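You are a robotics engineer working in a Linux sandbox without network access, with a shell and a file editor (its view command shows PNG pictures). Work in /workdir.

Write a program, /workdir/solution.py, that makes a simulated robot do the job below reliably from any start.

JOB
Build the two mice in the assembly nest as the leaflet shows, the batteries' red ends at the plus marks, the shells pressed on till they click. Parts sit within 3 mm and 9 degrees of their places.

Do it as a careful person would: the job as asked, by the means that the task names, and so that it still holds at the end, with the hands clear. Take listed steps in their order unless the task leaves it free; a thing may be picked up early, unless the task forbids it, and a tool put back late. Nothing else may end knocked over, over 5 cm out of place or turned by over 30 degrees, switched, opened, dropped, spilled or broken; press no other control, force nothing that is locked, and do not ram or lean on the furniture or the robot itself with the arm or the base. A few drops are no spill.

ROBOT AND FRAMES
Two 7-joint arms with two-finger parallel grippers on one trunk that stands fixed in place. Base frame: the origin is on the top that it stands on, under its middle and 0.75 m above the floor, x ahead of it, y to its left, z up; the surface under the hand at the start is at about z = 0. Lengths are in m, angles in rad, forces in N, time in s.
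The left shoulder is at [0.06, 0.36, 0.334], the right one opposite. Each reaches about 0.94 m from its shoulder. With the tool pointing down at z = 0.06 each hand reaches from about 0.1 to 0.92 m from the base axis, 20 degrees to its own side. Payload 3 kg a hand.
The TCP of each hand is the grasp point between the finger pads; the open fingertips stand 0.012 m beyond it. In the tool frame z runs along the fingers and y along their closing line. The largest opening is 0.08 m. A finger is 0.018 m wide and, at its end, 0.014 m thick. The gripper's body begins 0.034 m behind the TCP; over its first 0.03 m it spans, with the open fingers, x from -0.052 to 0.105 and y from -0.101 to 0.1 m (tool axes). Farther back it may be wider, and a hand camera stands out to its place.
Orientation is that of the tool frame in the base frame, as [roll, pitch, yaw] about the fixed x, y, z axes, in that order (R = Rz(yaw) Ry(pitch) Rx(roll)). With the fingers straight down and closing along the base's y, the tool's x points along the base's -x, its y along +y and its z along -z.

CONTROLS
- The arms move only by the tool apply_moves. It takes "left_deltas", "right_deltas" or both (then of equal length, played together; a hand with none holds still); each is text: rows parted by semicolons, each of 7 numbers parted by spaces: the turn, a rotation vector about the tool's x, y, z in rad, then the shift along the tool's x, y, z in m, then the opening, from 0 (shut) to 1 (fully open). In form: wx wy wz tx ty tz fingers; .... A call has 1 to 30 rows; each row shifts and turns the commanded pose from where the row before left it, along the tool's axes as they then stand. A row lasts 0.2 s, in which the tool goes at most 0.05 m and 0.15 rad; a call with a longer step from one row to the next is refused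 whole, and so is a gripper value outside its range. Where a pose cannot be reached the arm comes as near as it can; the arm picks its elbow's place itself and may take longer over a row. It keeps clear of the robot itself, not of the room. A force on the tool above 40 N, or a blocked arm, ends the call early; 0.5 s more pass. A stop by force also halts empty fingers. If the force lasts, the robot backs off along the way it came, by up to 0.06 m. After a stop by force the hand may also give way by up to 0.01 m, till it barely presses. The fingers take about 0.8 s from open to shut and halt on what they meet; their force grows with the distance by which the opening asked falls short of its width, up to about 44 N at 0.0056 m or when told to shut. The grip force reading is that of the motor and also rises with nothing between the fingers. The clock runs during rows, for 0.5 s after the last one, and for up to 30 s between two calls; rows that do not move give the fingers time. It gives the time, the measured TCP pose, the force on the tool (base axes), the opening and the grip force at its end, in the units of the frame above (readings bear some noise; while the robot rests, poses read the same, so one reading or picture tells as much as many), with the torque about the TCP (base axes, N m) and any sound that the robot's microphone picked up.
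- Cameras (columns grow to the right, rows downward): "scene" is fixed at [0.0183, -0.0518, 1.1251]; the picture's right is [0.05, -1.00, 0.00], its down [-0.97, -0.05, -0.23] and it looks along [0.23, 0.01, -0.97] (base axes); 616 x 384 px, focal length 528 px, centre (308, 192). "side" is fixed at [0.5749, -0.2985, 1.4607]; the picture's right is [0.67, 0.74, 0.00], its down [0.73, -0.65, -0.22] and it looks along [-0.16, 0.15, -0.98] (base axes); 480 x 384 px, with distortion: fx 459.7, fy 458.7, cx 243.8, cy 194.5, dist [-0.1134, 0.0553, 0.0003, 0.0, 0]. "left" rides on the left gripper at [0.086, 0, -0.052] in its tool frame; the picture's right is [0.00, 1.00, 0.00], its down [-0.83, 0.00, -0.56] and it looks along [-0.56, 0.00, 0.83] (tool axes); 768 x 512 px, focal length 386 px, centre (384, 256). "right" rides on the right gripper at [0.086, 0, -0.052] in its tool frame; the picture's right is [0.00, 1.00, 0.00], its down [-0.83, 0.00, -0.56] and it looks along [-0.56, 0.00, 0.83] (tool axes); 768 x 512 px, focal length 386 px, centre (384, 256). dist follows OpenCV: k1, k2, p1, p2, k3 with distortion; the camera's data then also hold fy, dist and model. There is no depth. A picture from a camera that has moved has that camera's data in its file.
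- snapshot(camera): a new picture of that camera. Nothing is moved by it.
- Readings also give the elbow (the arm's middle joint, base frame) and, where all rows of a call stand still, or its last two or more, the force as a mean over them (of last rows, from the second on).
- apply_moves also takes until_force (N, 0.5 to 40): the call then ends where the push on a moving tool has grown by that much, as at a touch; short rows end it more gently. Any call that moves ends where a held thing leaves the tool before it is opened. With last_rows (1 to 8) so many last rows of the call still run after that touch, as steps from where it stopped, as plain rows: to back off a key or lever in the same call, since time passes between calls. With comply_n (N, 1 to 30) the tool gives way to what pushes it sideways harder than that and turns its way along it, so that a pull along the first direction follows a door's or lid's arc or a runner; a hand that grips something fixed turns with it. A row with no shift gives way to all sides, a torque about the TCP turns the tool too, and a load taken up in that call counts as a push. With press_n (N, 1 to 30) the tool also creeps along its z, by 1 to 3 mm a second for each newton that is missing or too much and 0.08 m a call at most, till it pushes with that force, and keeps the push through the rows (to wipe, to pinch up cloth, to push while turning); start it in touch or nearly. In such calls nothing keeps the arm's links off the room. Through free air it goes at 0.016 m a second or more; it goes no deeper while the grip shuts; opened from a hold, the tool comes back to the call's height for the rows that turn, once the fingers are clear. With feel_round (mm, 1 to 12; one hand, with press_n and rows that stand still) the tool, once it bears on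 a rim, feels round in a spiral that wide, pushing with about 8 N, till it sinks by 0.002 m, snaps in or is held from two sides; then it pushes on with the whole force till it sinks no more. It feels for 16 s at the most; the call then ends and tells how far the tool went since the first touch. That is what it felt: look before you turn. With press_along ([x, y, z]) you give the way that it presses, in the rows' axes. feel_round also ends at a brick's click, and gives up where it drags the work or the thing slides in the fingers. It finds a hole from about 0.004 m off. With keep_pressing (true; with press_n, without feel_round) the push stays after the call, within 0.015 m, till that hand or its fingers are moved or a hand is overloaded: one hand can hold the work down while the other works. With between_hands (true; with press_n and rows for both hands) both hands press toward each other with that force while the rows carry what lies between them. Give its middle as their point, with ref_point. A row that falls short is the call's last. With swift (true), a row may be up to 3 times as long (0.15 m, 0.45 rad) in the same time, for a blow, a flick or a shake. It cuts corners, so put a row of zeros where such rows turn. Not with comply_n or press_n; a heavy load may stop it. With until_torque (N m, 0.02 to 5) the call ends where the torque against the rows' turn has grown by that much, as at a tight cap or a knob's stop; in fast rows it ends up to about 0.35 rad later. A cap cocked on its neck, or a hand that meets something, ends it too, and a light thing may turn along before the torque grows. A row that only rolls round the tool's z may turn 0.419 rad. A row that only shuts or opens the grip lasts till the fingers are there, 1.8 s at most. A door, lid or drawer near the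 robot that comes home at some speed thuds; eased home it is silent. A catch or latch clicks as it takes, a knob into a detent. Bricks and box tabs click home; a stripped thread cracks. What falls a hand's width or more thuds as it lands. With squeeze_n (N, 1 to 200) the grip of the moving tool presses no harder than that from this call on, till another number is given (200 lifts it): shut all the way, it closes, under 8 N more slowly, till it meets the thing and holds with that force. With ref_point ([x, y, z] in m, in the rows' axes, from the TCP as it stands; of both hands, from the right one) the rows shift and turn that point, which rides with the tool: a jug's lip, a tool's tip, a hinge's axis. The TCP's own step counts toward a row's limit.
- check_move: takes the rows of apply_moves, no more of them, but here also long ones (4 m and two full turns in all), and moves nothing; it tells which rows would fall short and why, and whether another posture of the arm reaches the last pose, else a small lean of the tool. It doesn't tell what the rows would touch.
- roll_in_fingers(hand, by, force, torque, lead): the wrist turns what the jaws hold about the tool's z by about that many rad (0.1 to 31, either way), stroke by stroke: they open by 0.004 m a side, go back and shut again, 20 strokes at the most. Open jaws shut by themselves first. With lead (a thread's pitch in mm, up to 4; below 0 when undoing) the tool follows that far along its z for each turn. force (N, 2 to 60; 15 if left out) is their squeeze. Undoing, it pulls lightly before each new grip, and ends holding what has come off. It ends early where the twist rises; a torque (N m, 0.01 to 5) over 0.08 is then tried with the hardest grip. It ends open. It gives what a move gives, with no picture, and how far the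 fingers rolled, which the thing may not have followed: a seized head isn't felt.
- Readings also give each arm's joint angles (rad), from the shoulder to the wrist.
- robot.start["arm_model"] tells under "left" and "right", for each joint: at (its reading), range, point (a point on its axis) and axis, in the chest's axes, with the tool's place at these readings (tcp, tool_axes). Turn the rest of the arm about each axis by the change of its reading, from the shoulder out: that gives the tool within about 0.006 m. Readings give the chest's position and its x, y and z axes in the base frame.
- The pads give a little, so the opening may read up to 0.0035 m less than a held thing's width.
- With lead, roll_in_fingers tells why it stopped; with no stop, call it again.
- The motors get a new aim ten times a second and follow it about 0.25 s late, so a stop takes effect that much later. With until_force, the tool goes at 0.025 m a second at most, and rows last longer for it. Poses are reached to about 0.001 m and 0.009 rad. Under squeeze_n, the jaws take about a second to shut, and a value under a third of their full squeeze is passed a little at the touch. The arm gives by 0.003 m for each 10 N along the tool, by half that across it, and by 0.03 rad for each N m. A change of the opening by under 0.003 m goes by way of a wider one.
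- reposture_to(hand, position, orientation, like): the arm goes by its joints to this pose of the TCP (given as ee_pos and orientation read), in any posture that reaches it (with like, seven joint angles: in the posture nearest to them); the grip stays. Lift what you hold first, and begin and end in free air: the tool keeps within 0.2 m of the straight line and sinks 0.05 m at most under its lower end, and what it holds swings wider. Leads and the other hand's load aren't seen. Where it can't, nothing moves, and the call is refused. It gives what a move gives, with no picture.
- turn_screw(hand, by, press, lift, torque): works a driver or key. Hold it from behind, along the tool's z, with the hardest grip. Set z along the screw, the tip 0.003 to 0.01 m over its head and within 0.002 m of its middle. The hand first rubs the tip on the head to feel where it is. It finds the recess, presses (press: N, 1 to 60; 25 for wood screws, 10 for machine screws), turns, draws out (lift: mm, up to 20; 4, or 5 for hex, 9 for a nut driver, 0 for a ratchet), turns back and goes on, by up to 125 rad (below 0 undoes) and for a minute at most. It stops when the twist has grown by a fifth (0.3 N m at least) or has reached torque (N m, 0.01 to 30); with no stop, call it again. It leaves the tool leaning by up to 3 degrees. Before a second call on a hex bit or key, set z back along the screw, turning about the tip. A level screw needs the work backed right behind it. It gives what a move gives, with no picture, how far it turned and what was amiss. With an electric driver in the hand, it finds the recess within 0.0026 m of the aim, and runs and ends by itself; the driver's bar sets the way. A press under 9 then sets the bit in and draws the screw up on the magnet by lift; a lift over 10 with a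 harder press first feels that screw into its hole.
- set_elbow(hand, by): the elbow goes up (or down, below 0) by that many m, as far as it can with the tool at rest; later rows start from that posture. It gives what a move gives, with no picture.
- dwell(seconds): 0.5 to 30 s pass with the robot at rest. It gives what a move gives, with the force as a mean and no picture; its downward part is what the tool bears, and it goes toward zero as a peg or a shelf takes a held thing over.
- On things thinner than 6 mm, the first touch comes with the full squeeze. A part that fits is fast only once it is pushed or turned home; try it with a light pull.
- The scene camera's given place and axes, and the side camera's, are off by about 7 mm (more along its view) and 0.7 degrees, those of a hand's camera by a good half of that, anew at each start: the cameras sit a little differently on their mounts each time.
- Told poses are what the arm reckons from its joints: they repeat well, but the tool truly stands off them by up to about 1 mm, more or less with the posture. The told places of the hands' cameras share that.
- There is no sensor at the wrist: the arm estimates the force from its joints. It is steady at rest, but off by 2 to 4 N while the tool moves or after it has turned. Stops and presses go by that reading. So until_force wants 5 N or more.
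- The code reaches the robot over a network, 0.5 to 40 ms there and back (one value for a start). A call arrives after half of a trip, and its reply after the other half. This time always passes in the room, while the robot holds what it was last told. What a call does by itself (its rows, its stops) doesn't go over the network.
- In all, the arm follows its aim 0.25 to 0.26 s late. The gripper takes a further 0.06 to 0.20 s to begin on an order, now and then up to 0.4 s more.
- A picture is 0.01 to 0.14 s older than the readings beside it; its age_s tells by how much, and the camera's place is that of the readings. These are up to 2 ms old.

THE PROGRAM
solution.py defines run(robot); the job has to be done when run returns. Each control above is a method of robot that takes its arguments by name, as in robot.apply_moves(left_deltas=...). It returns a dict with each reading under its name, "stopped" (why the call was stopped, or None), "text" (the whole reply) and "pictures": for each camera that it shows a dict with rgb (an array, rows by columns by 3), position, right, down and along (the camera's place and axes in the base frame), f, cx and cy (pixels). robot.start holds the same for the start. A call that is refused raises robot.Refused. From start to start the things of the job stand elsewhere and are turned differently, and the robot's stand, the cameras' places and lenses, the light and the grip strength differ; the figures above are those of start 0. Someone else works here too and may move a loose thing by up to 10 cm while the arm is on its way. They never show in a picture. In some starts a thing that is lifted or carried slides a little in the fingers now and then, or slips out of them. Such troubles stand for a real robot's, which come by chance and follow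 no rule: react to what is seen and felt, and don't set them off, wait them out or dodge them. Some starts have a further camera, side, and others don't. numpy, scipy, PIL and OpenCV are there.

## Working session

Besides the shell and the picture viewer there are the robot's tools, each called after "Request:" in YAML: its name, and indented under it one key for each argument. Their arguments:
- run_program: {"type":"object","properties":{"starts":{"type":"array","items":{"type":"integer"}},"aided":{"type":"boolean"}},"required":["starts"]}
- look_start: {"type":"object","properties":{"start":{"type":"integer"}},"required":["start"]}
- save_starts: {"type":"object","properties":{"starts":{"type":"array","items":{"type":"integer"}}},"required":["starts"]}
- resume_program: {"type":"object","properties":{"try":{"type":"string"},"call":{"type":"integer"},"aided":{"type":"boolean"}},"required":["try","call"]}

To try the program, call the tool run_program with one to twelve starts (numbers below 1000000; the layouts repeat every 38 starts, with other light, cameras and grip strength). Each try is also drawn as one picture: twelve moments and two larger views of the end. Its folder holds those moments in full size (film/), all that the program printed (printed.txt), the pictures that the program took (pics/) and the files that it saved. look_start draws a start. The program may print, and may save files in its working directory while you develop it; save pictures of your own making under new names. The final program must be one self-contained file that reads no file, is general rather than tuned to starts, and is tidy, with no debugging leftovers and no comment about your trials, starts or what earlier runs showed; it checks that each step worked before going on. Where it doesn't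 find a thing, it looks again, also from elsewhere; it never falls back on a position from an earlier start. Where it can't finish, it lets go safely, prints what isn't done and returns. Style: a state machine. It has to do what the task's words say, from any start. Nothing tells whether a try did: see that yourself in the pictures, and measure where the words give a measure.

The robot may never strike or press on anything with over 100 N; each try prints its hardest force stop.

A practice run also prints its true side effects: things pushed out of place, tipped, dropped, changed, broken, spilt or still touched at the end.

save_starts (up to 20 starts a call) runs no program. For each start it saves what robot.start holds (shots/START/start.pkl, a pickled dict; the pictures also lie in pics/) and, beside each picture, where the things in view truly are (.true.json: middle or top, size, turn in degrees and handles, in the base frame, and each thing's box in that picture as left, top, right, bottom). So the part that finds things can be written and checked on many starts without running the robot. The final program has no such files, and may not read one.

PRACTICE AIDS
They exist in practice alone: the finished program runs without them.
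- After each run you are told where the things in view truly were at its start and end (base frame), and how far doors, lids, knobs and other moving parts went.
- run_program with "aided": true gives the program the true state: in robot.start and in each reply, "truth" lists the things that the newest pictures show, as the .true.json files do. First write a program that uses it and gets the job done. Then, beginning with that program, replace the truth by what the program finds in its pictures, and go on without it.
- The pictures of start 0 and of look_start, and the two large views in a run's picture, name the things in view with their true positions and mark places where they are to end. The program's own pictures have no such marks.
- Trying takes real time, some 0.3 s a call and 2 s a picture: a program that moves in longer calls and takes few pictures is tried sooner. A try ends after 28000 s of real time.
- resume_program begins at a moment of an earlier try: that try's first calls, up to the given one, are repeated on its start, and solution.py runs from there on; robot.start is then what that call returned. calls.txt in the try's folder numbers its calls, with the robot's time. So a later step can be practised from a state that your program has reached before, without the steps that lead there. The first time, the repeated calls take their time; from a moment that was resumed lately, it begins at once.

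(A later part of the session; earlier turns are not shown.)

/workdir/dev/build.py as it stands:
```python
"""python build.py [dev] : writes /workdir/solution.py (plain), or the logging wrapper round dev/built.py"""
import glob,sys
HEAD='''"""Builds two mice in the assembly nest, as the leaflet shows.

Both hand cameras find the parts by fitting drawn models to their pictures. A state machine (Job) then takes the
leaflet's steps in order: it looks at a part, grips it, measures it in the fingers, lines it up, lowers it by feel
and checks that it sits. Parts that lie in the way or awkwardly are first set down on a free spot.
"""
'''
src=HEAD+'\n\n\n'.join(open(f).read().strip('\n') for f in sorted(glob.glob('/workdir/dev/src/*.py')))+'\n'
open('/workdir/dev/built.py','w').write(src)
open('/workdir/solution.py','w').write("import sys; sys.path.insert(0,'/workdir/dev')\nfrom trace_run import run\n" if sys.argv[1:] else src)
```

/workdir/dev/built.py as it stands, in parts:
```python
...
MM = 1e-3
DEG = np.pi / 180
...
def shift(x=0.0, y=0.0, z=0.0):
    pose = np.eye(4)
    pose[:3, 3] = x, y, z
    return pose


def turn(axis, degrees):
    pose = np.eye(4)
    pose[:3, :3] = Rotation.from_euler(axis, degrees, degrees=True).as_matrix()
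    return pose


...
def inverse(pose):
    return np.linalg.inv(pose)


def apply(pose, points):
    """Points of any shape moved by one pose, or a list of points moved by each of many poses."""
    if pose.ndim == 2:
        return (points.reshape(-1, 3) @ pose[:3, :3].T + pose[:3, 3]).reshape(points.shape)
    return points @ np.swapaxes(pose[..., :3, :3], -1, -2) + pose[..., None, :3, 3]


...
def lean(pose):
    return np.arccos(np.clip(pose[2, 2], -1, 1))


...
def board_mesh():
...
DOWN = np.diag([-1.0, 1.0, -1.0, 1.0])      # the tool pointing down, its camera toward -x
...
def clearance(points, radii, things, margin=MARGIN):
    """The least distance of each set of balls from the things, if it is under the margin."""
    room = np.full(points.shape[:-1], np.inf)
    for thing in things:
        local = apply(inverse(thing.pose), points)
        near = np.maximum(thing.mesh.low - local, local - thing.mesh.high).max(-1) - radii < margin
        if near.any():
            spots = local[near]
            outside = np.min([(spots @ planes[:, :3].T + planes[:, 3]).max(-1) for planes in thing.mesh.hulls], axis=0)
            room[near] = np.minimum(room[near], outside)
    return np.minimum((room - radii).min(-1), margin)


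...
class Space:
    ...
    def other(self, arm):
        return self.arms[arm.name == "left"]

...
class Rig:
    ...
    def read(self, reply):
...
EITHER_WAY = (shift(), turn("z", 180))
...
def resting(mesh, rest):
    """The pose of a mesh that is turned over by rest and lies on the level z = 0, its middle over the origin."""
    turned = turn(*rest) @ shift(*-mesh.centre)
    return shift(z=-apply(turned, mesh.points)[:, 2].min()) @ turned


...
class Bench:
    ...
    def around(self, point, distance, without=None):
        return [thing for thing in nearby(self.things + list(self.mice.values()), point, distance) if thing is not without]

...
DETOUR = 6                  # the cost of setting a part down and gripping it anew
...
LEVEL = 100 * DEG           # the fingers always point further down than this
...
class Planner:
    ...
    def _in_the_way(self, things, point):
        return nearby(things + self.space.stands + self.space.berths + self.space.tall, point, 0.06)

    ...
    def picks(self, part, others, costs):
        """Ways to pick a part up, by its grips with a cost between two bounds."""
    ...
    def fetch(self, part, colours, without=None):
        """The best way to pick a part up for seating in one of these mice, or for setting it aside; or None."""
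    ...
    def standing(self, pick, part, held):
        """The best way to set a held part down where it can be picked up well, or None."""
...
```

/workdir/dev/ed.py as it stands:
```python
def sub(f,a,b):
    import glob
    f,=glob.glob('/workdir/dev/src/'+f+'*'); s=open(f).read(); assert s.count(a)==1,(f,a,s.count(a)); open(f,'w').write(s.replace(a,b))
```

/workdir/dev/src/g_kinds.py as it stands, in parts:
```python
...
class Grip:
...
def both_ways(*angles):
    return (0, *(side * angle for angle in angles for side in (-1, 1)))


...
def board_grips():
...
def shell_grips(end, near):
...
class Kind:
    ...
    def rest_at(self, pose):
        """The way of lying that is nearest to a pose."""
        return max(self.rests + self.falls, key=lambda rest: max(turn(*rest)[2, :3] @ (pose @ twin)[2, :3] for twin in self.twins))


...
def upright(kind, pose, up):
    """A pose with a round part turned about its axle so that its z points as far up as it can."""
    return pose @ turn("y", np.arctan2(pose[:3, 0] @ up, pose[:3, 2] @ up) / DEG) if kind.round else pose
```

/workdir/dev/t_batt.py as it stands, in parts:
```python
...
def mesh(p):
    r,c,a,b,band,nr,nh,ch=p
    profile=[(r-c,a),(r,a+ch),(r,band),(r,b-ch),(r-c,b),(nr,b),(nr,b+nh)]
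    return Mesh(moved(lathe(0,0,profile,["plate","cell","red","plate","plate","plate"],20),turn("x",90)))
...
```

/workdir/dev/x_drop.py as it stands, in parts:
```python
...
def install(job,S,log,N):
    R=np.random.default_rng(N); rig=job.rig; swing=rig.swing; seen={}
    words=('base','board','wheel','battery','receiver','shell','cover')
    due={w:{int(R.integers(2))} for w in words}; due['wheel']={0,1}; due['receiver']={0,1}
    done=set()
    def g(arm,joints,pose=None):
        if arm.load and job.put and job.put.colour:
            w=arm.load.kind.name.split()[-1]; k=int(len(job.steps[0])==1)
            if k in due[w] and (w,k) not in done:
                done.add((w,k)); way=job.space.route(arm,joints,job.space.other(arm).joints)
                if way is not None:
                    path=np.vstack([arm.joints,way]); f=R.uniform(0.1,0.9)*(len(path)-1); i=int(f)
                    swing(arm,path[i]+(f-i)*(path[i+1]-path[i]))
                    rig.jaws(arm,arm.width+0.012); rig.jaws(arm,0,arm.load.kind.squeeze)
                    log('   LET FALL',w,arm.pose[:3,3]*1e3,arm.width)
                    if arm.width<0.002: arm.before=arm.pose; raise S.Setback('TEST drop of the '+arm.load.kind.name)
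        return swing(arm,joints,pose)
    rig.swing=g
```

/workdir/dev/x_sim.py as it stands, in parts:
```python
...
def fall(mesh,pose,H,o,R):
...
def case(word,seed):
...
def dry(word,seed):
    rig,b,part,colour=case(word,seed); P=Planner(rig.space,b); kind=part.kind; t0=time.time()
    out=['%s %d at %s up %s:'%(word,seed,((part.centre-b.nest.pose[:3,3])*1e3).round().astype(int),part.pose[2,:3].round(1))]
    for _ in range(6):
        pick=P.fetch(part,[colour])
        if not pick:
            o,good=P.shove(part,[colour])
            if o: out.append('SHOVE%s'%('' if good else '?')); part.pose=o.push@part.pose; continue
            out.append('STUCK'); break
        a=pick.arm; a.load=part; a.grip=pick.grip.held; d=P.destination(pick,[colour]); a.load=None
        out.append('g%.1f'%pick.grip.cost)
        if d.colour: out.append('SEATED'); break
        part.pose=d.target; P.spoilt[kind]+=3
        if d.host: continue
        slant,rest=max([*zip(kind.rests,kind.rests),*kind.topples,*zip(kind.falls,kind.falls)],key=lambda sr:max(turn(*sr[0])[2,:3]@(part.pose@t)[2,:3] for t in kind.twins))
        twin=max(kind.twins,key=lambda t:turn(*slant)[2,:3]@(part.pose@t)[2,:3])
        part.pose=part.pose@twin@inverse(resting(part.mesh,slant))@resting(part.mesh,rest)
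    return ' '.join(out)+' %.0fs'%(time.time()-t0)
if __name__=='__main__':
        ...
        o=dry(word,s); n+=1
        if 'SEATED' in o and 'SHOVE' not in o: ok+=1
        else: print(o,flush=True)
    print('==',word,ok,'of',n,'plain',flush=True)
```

```bash
cd /workdir/dev; cp -r src src_bak8; cat > e1.py <<'E'
from ed import sub
sub('a_','''    def joined(self, other, pose):''','''    @functools.cached_property
    def skin(self):
        """Points strewn all over the surface, two to the square millimetre."""
        triangles, random = self.points[self.faces], np.random.default_rng(0)
        areas = np.linalg.norm(np.cross(*np.diff(triangles, axis=1).swapaxes(0, 1)), axis=1)
        chosen = triangles[random.choice(len(areas), int(areas.sum() / MM ** 2), p=areas / areas.sum())]
        return (random.dirichlet((1, 1, 1), len(chosen))[..., None] * chosen).sum(1)

    def joined(self, other, pose):''')
sub('g_','''@functools.cache
def fingertip_poses():''','''def makeshift_grips(part, cell=2 * MM):
    """Grips for a part that lies awkwardly, best first: wherever the pads would meet two sides of it that face each other."""
    grips, size = [], int(part.mesh.radius / cell) + 6
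    for yaw, tilt, roll in itertools.product(range(0, 180, 12), both_ways(22, 40), both_ways(18, 34)):
        frame = inverse(part.pose) @ shift(*part.centre) @ turn("z", yaw) @ turn("x", roll) @ turn("y", tilt) @ DOWN
        points = apply(inverse(frame), part.mesh.skin)
        sides = np.full((2, 2 * size + 1, 2 * size + 1), -1.0)      # how far it stands out toward either pad
        for side, sign in zip(sides, (1, -1)):
            np.maximum.at(side, tuple((points[:, ::2] / cell).round().astype(int).T + size), sign * points[:, 1])
        core, whole = (ndimage.maximum_filter(sides, (1, cells, cells)) for cells in (7, 11))
        slope = (np.maximum.accumulate(whole, axis=2) - core).max(0)
        width = ndimage.maximum_filter(sides.sum(0), 7)
        flaw = np.maximum(slope, core.sum(0) - width) / (1.6 * MM)
        for i, k in 2 * np.argwhere(((flaw < 1) & (width > 6 * MM) & (width < 66 * MM))[::2, ::2]):
            tool = frame @ shift((i - size) * cell, (core[0, i, k] - core[1, i, k]) / 2, (k - size) * cell - 3.3 * MM)
            cost = 3 + flaw[i, k] + abs(tilt) / 60 + abs(roll) / 40 + np.hypot(i - size, k - size) / size
            grips += [Grip(tool @ twin, shift(), max(width[i, k] - 3 * MM, 6 * MM), core[:, i, k].sum(), cost) for twin in EITHER_WAY]
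    return sorted(grips, key=lambda grip: grip.cost)


@functools.cache
def fingertip_poses():''')
sub('i_','''    def picks(self, part, others, costs):
        """Ways to pick a part up, by its grips with a cost between two bounds."""
        reaches, close = [], self._in_the_way(others, part.centre)
        for grip in part.kind.grips:
            if costs[0] <= grip.cost < costs[1] and lean(part.pose @ grip.tool) > LEVEL:
''','''    def picks(self, part, others, costs, grips=None):
        """Ways to pick a part up, by its own grips or the given ones, with a cost between two bounds."""
        reaches, close = [], self._in_the_way(others, part.centre)
        for grip in grips or part.kind.grips:
            if costs[0] <= grip.cost < costs[1] and lean(part.pose @ grip.tool) > LEVEL and len(reaches) < 600:
''')
sub('i_','''    def _passable(self''','''    def snatch(self, part):
        """A way to get hold of a fallen part that none of its own grips suits, so as to set it down better; or None."""
        if part.kind not in self.bench.upset:
            return None
        options = []
        for pick in self.picks(part, self.bench.around(part.centre, 0.3, part), (0, np.inf), makeshift_grips(part))[:60:4]:
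            put = self.standing(pick, part, pick.grip.held)
            options += [(pick.cost + put.later, pick, put)] if put else []
            if put and not put.later and self._passable(pick, part, put):
                return pick
        return next((pick for _, pick, put in sorted(options, key=lambda option: option[0]) if self._passable(pick, part, put)), None)

    def _passable(self''')
sub('i_','''        for slant, rest in (*zip(kind.rests, kind.rests), *kind.topples, *zip(kind.falls, kind.falls)):
            lying, later = resting(part.mesh, slant), DETOUR * (2 + kind.falls.index(rest) if rest in kind.falls else 0)
''','''        hanging = "xyz", Rotation.from_matrix((DOWN @ held)[:3, :3]).as_euler("xyz", degrees=True)
        for slant, rest in (*zip(kind.rests, kind.rests), *kind.topples, *zip(kind.falls, kind.falls), (hanging, kind.rest_at(DOWN @ held))):
            lying, later = resting(part.mesh, slant), DETOUR * (2 + kind.falls.index(rest) if rest in kind.falls else 0)
            later += 4 * DETOUR * (slant is hanging)
''')
sub('j_','''self.planner.fetch(self.part, self.colours)
        if self.pick:''','''self.planner.fetch(self.part, self.colours) or self.planner.snatch(self.part)
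        if self.pick:''')
E
python e1.py; python build.py dev; cat off.py | head -30; cat t_fall.py
sed -i 's/        pick=P.fetch(part,\[colour\])$/        b.upset.add(kind); pick=P.fetch(part,[colour]) or P.snatch(part)/' x_sim.py; grep -n "snatch" x_sim.py
```

```text
"""offline access to surveys"""
import mods,pickle,os,cv2,time,sys,numpy as np
S=mods.load_src(os.environ.get('UPTO','z')); globals().update({k:v for k,v in S.__dict__.items() if not k.startswith('__')})
from common import tile,label,load,survey,save
from dbg import d6,draw,TN,bind
bind(S)
np.set_printoptions(suppress=True,linewidth=200,precision=2)
class Replay:
    Refused=KeyError
    def __init__(s,n): s.start,s.log=survey(n); s.k=0
    def snapshot(s,camera): s.k+=1; return s.log[s.k-1]
NOM=np.eye(4); NOM[:3,:3]=Rotation.from_matrix(np.array([[0,-.828,-.5607],[1,0,0],[0,-.5607,.828]])).as_matrix(); NOM[:3,3]=[.086,0,-.052]
def truths(n):
    st,log=survey(n); T={}
    for r in [st]+log:
        for t in r['truth']:
            if 'centre' in t: T[(t['name'],tuple(t['centre']))]=t
    return list(T.values())
def prep(n):
    rb=Replay(n); rig=Rig(rb); V=[]
    for a in rig.arms: a.mount=NOM
    for r in rb.log:
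        (k,p),=r['pictures'].items(); a=rig.arms[k=='right']; a.pose=camera_pose(p)@inverse(NOM); a.width=.08
        was=a.sighted; V.append(rig.look(a))
        if not a.sighted: print('CAL failed',n,k)
    return rig,V
KD={k.name:k for tier in SEARCH_ORDER for k in tier}
def found(n):
    rig=Rig(Replay(n)); b=Bench(rig.space); b.things=[Thing(KD[k].mesh,p,KD[k],s) for k,p,s in pickle.load(open(f'/workdir/survey/found{n}.pkl','rb'))]
    rig.space.lay_out(b.nest,b.of(LEAFLET)[0]); return rig,b
"""dry run of the planner on fallen parts: n,kindword,restindex[,seed]"""
from off import *
def test(n,word,ri,seed=0):
    rig,b=found(n); P=Planner(rig.space,b); out=[]; t0=time.time(); R=np.random.default_rng(seed+100*n)
    for a in rig.arms: a.joints=a.rest
    part=None
    for step in STEPS:
        for c,k in step.items():
            p=b.of(k)[0]
            if word in k.name and c=='blue': part=p; break
            b.things.remove(p); b.built.append(p)
            if c in b.mice: m=b.mice[c]; m.mesh=m.mesh.joined(p.mesh,k.seat)
            else: p.pose=b.nest.pose@k.seat; b.mice[c]=replace(p)
        if part: break
    kind=part.kind; rest=(kind.rests+kind.falls)[ri]; start=part.centre
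    for _ in range(200):
        f=R.uniform(0,1); spot=(f*start+(1-f)*b.nest.centre)[:2]+R.normal(size=2)*0.02
        part.pose=shift(*spot)@turn('z',R.uniform(0,360))@resting(part.mesh,rest)
        if clearance(part.points+2*MM*UP,0,b.around(part.centre,.1,part)+rig.space.fixed)>.002: break
    out.append('at %s'%(part.centre*1e3).round())
    for _ in range(6):
        pick=P.fetch(part,['blue'])
        if not pick:
            o=P.remedy(part,['blue'])
            if isinstance(o,Reach): out.append('SHOVE'); part.pose=o.push@part.pose; continue
            out.append('STUCK %s'%(o and o.kind.name)); break
        a=pick.arm; a.load=part; a.grip=pick.grip.held; d=P.destination(pick,['blue']); a.load=None
        out.append('%s g%.1f c%.1f tilt%.0f/%.0f'%(a.name[0],pick.grip.cost,pick.cost,180-lean(pick.pose)/DEG,180-lean(d.pose)/DEG))
        if d.colour: out.append('SEATED'); break
        part.pose=d.target; P.spoilt[kind]+=3
        if d.host: out.append('->holder'); continue
        slant,rest=max([*zip(kind.rests,kind.rests),*kind.topples,*zip(kind.falls,kind.falls)],key=lambda sr:max(turn(*sr[0])[2,:3]@(part.pose@t)[2,:3] for t in kind.twins))
        twin=max(kind.twins,key=lambda t:turn(*slant)[2,:3]@(part.pose@t)[2,:3])
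        part.pose=part.pose@twin@inverse(resting(part.mesh,slant))@resting(part.mesh,rest)
        out.append('->%s%s drop%.0f;'%(slant,'' if slant==rest else rest,d.drop*1e3))
    print(n,kind.name,ri,'%.0fs'%(time.time()-t0),' '.join(out),flush=True)
for a in sys.argv[1:]:
    n,w,*r=a.split(','); test(int(n),w,*map(int,r))
43:        b.upset.add(kind); pick=P.fetch(part,[colour]) or P.snatch(part)
```

```bash
cd /workdir/dev; python - <<'E'
s=open('x_sim.py').read()
a=s.index("        slant,rest=max("); b=s.index("    return ' '.join(out)")
s=s[:a]+"""        if lean(part.pose)>2*DEG:
            part.pose=upright(kind,fall(part.mesh,part.pose,np.zeros((3,3)),np.zeros(2),np.random.default_rng(seed)),UP); out.append('(%.0f>%.0f)'%(lean(d.target)/DEG,lean(part.pose)/DEG))
"""+s[b:]
s=s.replace("if 'SEATED' in o and 'SHOVE' not in o: ok+=1\n        else: print(o,flush=True)","ok+='SEATED' in o and 'SHOVE' not in o\n        if os.environ.get('V') or not('SEATED' in o and 'SHOVE' not in o): print(o,flush=True)")
open('x_sim.py','w').write(s)
E
export OMP_NUM_THREADS=1; (V=1 timeout 560 python x_sim.py cover,1,2,5,6,14,16,19,21,24,25,27 > /tmp/s1.txt 2>&1 &  V=1 timeout 560 python x_sim.py shell,1,14,20,21,24 battery,4,4 receiver,0,5,15,23,24,27 wheel,4,15,18,23,24,27,29 > /tmp/s2.txt 2>&1; wait); cat /tmp/s1.txt /tmp/s2.txt
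```

```text
cover 1 at [  5 117  21] up [-0.1 -0.2  1. ]: g4.1 g0.0 SEATED 237s
cover 2 at [-47 -47  36] up [0.  0.5 0.8]: g3.9 (12>0) g0.0 SEATED 43s
cover 5 at [60 77 34] up [-1. -0. -0.]: g3.3 (54>0) g0.0 SEATED 16s
cover 6 at [  3 -35  52] up [-0.7  0.2  0.7]: g3.3 (25>0) g0.0 SEATED 42s
cover 14 at [ 67 -37  39] up [ 0.2 -0.7  0.7]: g3.7 (12>0) g0.0 SEATED 16s
cover 16 at [ 10 -10  34] up [-1.  0.  0.]: g3.3 (54>0) g0.0 SEATED 48s
shell 1 at [  5 113  22] up [ 0.1 -0.2  1. ]: g3.8 g0.0 SEATED 209s
shell 14 at [ 63 -33  36] up [-0.1 -0.6  0.8]: g3.7 (12>0) g0.0 SEATED 22s
shell 20 at [-38  -9  35] up [-0.2  0.5  0.9]: g3.5 (12>0) g0.0 SEATED 183s
shell 21 at [52 26 38] up [-0.2  0.9  0.4]: g4.1 (12>0) g0.0 SEATED 54s
shell 24 at [-28 -24  41] up [ 0.1 -0.7  0.7]: g4.1 (12>0) g0.0 SEATED 26s
== shell 5 of 5 plain
```

```bash
cd /workdir/dev; export OMP_NUM_THREADS=1; cat > t_prof.py <<'E'
from x_sim import *
import cProfile,pstats
word,seed=sys.argv[1],int(sys.argv[2])
rig,b,part,colour=case(word,seed); P=Planner(rig.space,b); b.upset.add(part.kind)
t=time.time(); print(P.fetch(part,[colour]),time.time()-t); t=time.time()
g=makeshift_grips(part); print(len(g),time.time()-t); t=time.time()
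pr=cProfile.Profile(); pr.enable(); p=P.snatch(part); pr.disable(); print(p and p.cost,time.time()-t)
pstats.Stats(pr).sort_stats('cumtime').print_stats(12)
E
(timeout 500 python t_prof.py cover 1 2>&1 | cut -c1-150 | grep -v '^$' > /tmp/s1.txt &  V=1 timeout 300 python x_sim.py battery,4 receiver,0,5,15,23,24,27 wheel,4,15,18,23,24,27,29 > /tmp/s2.txt 2>&1; wait); cat /tmp/s1.txt /tmp/s2.txt
```

```text
None 5.1356024742126465
7976 1.0119292736053467
4.56924942245632 237.37695455551147
         6652435 function calls (6652433 primitive calls) in 237.374 seconds
   Ordered by: cumulative time
   List reduced from 294 to 12 due to restriction <12>
   ncalls  tottime  percall  cumtime  percall filename:lineno(function)
        1    0.005    0.005  237.377  237.377 /workdir/dev/src/i_plan.py:121(snatch)
        2    0.250    0.125  236.168  118.084 /workdir/dev/src/i_plan.py:90(picks)
     8242    0.060    0.000  233.161    0.028 {built-in method builtins.min}
    23934    0.090    0.000  233.101    0.010 /workdir/dev/src/i_plan.py:96(<genexpr>)
    15964    1.122    0.000  233.016    0.015 /workdir/dev/src/i_plan.py:47(finger_cost)
    15983  123.713    0.008  230.914    0.014 /workdir/dev/src/e_space.py:13(clearance)
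  1086020   93.521    0.000   93.521    0.000 {method 'reduce' of 'numpy.ufunc' objects}
   924809    1.441    0.000   92.783    0.000 {method 'max' of 'numpy.ndarray' objects}
   121071    6.643    0.000    6.997    0.000 /workdir/dev/src/a_geometry.py:49(apply)
    80692    0.258    0.000    3.961    0.000 /workdir/dev/src/a_geometry.py:45(inverse)
battery 4 at [89  1  5] up [-0. -0.  1.]: g3.2 g0.0 SEATED 102s
== battery 1 of 1 plain
```

```bash
cd /workdir/dev; export OMP_NUM_THREADS=1; cat > e1.py <<'E'
from ed import sub
sub('e_','''    room = np.full(points.shape[:-1], np.inf)
    for thing in things:
        local = apply(inverse(thing.pose), points)
        near = np.maximum(thing.mesh.low - local, local - thing.mesh.high).max(-1) - radii < margin
        if near.any():
            spots = local[near]
            outside = np.min([(spots @ planes[:, :3].T + planes[:, 3]).max(-1) for planes in thing.mesh.hulls], axis=0)
            room[near] = np.minimum(room[near], outside)
    return np.minimum((room - radii).min(-1), margin)
''','''    room, columns = np.full(points.shape[:-1], np.inf), points.reshape(-1, 3).T
    for thing in things:
        mesh = thing.mesh
        local = thing.pose[:3, :3].T @ columns - (thing.pose[:3, 3] @ thing.pose[:3, :3])[:, None]
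        near = np.maximum(mesh.low[:, None] - local, local - mesh.high[:, None]).max(0).reshape(room.shape) - radii < margin
        if near.any():
            spots = np.vstack([local[:, near.ravel()], np.ones(near.sum())])
            room[near] = np.minimum(room[near], np.min([(planes @ spots).max(0) for planes in mesh.hulls], axis=0))
    return np.minimum((room - radii).min(-1), margin)
''')
sub('g_','''    return sorted(grips, key=lambda grip: grip.cost)''','''    return sorted(grips, key=lambda grip: grip.cost)[::len(grips) // 3000 * 2 + 1]''')
E
python e1.py;(timeout 500 python t_prof.py cover 1 2>&1 | cut -c1-150 | grep -v '^$' > /tmp/s1.txt &  V=1 timeout 200 python x_sim.py receiver,0,5,15,23,24,27 > /tmp/s2.txt 2>&1; wait); cat /tmp/s1.txt /tmp/s2.txt
```

```text
None 1.7161650657653809
1596 1.067061424255371
4.767486982986733 16.288580894470215
         1440544 function calls (1440542 primitive calls) in 16.287 seconds
   Ordered by: cumulative time
   List reduced from 295 to 12 due to restriction <12>
   ncalls  tottime  percall  cumtime  percall filename:lineno(function)
        1    0.004    0.004   16.288   16.288 /workdir/dev/src/i_plan.py:121(snatch)
        2    0.045    0.023   14.959    7.479 /workdir/dev/src/i_plan.py:90(picks)
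     3300    0.157    0.000   14.430    0.004 /workdir/dev/src/i_plan.py:47(finger_cost)
     1672    0.016    0.000   14.422    0.009 {built-in method builtins.min}
     4794    0.016    0.000   14.406    0.003 /workdir/dev/src/i_plan.py:96(<genexpr>)
     3319    9.278    0.003   13.896    0.004 /workdir/dev/src/e_space.py:13(clearance)
   238243    3.776    0.000    3.776    0.000 {method 'reduce' of 'numpy.ufunc' objects}
   185879    0.185    0.000    3.489    0.000 {method 'max' of 'numpy.ndarray' objects}
        1    0.295    0.295    1.202    1.202 /workdir/dev/src/g_kinds.py:125(makeshift_grips)
     8302    0.025    0.000    0.500    0.000 /workdir/dev/src/e_space.py:43(fingers_at)
receiver 0 at [ 14 -66  36] up [-1.   0.1 -0. ]: g4.5 (90>83) g0.1 SEATED 16s
receiver 5 at [57 77 17] up [-0. -0.  1.]: g3.9 g0.0 SEATED 9s
receiver 15 at [38 93 11] up [ 1.  -0.   0.1]: g4.1 (90>83) g0.1 SEATED 9s
receiver 23 at [34 20 11] up [ 1.  -0.   0.1]: STUCK 16s
receiver 24 at [-31 -17  16] up [ 0.3 -0.9  0.2]: g4.9 g0.0 SEATED 10s
receiver 27 at [ 59 -39  17] up [ 0.7 -0.  -0.7]: g3.6 (90>83) g0.1 SEATED 9s
== receiver 5 of 6 plain
```

```bash
cd /workdir/dev; export OMP_NUM_THREADS=1; cat > e1.py <<'E'
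from ed import sub
sub('g_','''BOARD = Kind("circuit board", board_mesh(), 2, plain=0.9, falls=(("y", -148), ("y", 180)), perches=True, grips=board_grips(),
             seat=shift(0.0192, 0, 0.0105), squeeze=25)''','''BOARD = Kind("circuit board", board_mesh(), 2, plain=0.9, perches=True, grips=board_grips(), seat=shift(0.0192, 0, 0.0105), squeeze=25,
             falls=(("y", -148), ("y", 180), ("y", 123), ("xy", (134, -8)), ("xy", (-134, -8))))''')
sub('g_','''(("x", 12), ("y", 25), ("y", 54))''','''(("x", 12), ("y", 25), ("y", 54), ("x", 45))''')
sub('g_','''plain=1.05, shows=0.3, falls=(("y", end * 164),),
                                grips=shell_grips(end, near), seat=shift(z=0.0068), hover=0.035, clicks=True) for colour in COLOURS}''','''plain=1.05, shows=0.3, grips=shell_grips(end, near),
                                falls=(("y", end * 164), ("y", -end * 90)), seat=shift(z=0.0068), hover=0.035, clicks=True)
                   for colour in COLOURS}''')
E
python e1.py; python - <<'E'
s=open('t_fall.py').read()
s=s.replace("        pick=P.fetch(part,['blue'])","        b.upset.add(kind); pick=P.fetch(part,['blue']) or P.snatch(part)")
a=s.index("        slant,rest=max("); b=s.index("    print(n,kind.name")
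s=s[:a]+"""        if lean(part.pose)>2*DEG:
            part.pose=upright(kind,fall(part.mesh,part.pose,np.zeros((3,3)),np.zeros(2),np.random.default_rng(seed)),UP); out.append('(%.0f>%.0f) drop%.0f;'%(lean(d.target)/DEG,lean(part.pose)/DEG,d.drop*1e3))
"""+s[b:]
s=s.replace("from off import *","from x_sim import *")
open('t_fall.py','w').write(s)
E
(timeout 550 python t_fall.py 2,board,3 2,board,4 8,board,5 16,board,4 2,board,1 8,board,2 > /tmp/s1.txt 2>&1 &  timeout 550 python t_fall.py 2,shell,2 8,cover,2 16,shell,2 19,cover,2 2,shell,1 8,cover,1 > /tmp/s2.txt 2>&1; wait); cat /tmp/s1.txt /tmp/s2.txt
```

```text
2 circuit board 3 5s at [326. 142.  16.] l g2.0 c32.8 tilt37/20 (180>148) drop0; r g0.1 c9.8 tilt30/64 (54>0) drop0; r g0.0 c0.5 tilt0/0 SEATED
2 circuit board 4 20s at [353. 136.  11.] r g3.9 c4.3 tilt0/47 (180>148) drop1; l g1.5 c22.6 tilt0/0 (148>148) drop0; l g0.1 c12.8 tilt30/64 (54>0) drop0; l g0.0 c0.2 tilt0/0 SEATED
8 circuit board 5 13s at [208. -90.  11.] l g4.5 c5.4 tilt40/49 (45>0) drop0; r g0.0 c0.1 tilt0/0 SEATED
16 circuit board 4 17s at [214. 123.  11.] r g4.0 c4.2 tilt0/47 (180>180) drop0; r g2.0 c23.3 tilt20/52 (148>148) drop0; l g0.1 c13.1 tilt30/64 (54>0) drop0; l g0.0 c0.7 tilt0/0 SEATED
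2 circuit board 1 7s at [353. 136.   6.] l g0.1 c19.2 tilt30/30 (148>148) drop0; l g0.1 c10.2 tilt30/64 (54>0) drop0; l g0.0 c0.2 tilt0/0 SEATED
8 circuit board 2 5s at [208. -90.   9.] l g1.6 c19.8 tilt16/16 (148>148) drop0; r g0.1 c10.1 tilt30/64 (54>0) drop0; r g0.0 c0.4 tilt0/0 SEATED
2 blue button shell 2 2s at [ 402. -266.   26.] r g1.4 c10.0 tilt48/17 (25>0) drop0; l g0.0 c1.1 tilt0/0 SEATED
/workdir/dev/t_fall.py:22: UserWarning: Gimbal lock detected. Setting third angle to zero since it is not possible to uniquely determine all angles.
  b.upset.add(kind); pick=P.fetch(part,['blue']) or P.snatch(part)
/workdir/dev/t_fall.py:27: UserWarning: Gimbal lock detected. Setting third angle to zero since it is not possible to uniquely determine all angles.
  a=pick.arm; a.load=part; a.grip=pick.grip.held; d=P.destination(pick,['blue']); a.load=None
8 blue battery cover 2 6s at [ 364. -153.   26.] l g3.2 c4.0 tilt0/36 (54>0) drop0; l g0.6 c10.3 tilt14/14 r g0.0 c2.1 tilt0/0 SEATED
16 blue button shell 2 5s at [ 349. -127.   26.] l g3.4 c4.0 tilt0/36 (54>0) drop0; r g0.0 c1.7 tilt0/0 SEATED
19 blue battery cover 2 2s at [ 427. -229.   26.] r g1.4 c8.6 tilt48/17 (25>0) drop0; l g0.0 c2.2 tilt0/0 SEATED
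2 blue button shell 1 7s at [ 402. -266.   10.] l g1.0 c19.0 tilt0/0 (164>163) drop0; l g0.1 c10.3 tilt40/69 (54>0) drop0; l g0.0 c1.2 tilt0/0 SEATED
8 blue battery cover 1 4s at [ 364. -153.   13.] l g1.0 c19.1 tilt0/0 (164>163) drop0; l g0.1 c10.0 tilt40/69 (54>0) drop0; l g0.0 c2.0 tilt0/0 SEATED
```

```bash
cd /workdir/dev; export OMP_NUM_THREADS=1; cat > e1.py <<'E'
from ed import sub
sub('i_','''        hanging = "xyz", Rotation.from_matrix((DOWN @ held)[:3, :3]).as_euler("xyz", degrees=True)
''','''        x, y, z = (DOWN @ held)[2, :3]
        hanging = "xy", (np.arctan2(y, z) / DEG, -np.arctan2(x, np.hypot(y, z)) / DEG)
''')
E
python e1.py; python - <<'E'
s=open('x_drop.py').read()
s=s.replace("due['wheel']={0,1}; due['receiver']={0,1}","due.update(wheel=(),receiver=(),shell={0,1},cover={0,1},battery={0,1})")
s=s.replace("f=R.uniform(0.1,0.9)*","f=R.uniform(0.4,0.99)*")
open('x_drop.py','w').write(s)
E
python build.py dev; python t_fall.py 8,cover,2
```

```text
8 blue battery cover 2 5s at [ 364. -153.   26.] l g3.2 c4.0 tilt0/36 (54>0) drop0; l g0.6 c10.3 tilt14/14 r g0.0 c2.1 tilt0/0 SEATED
```

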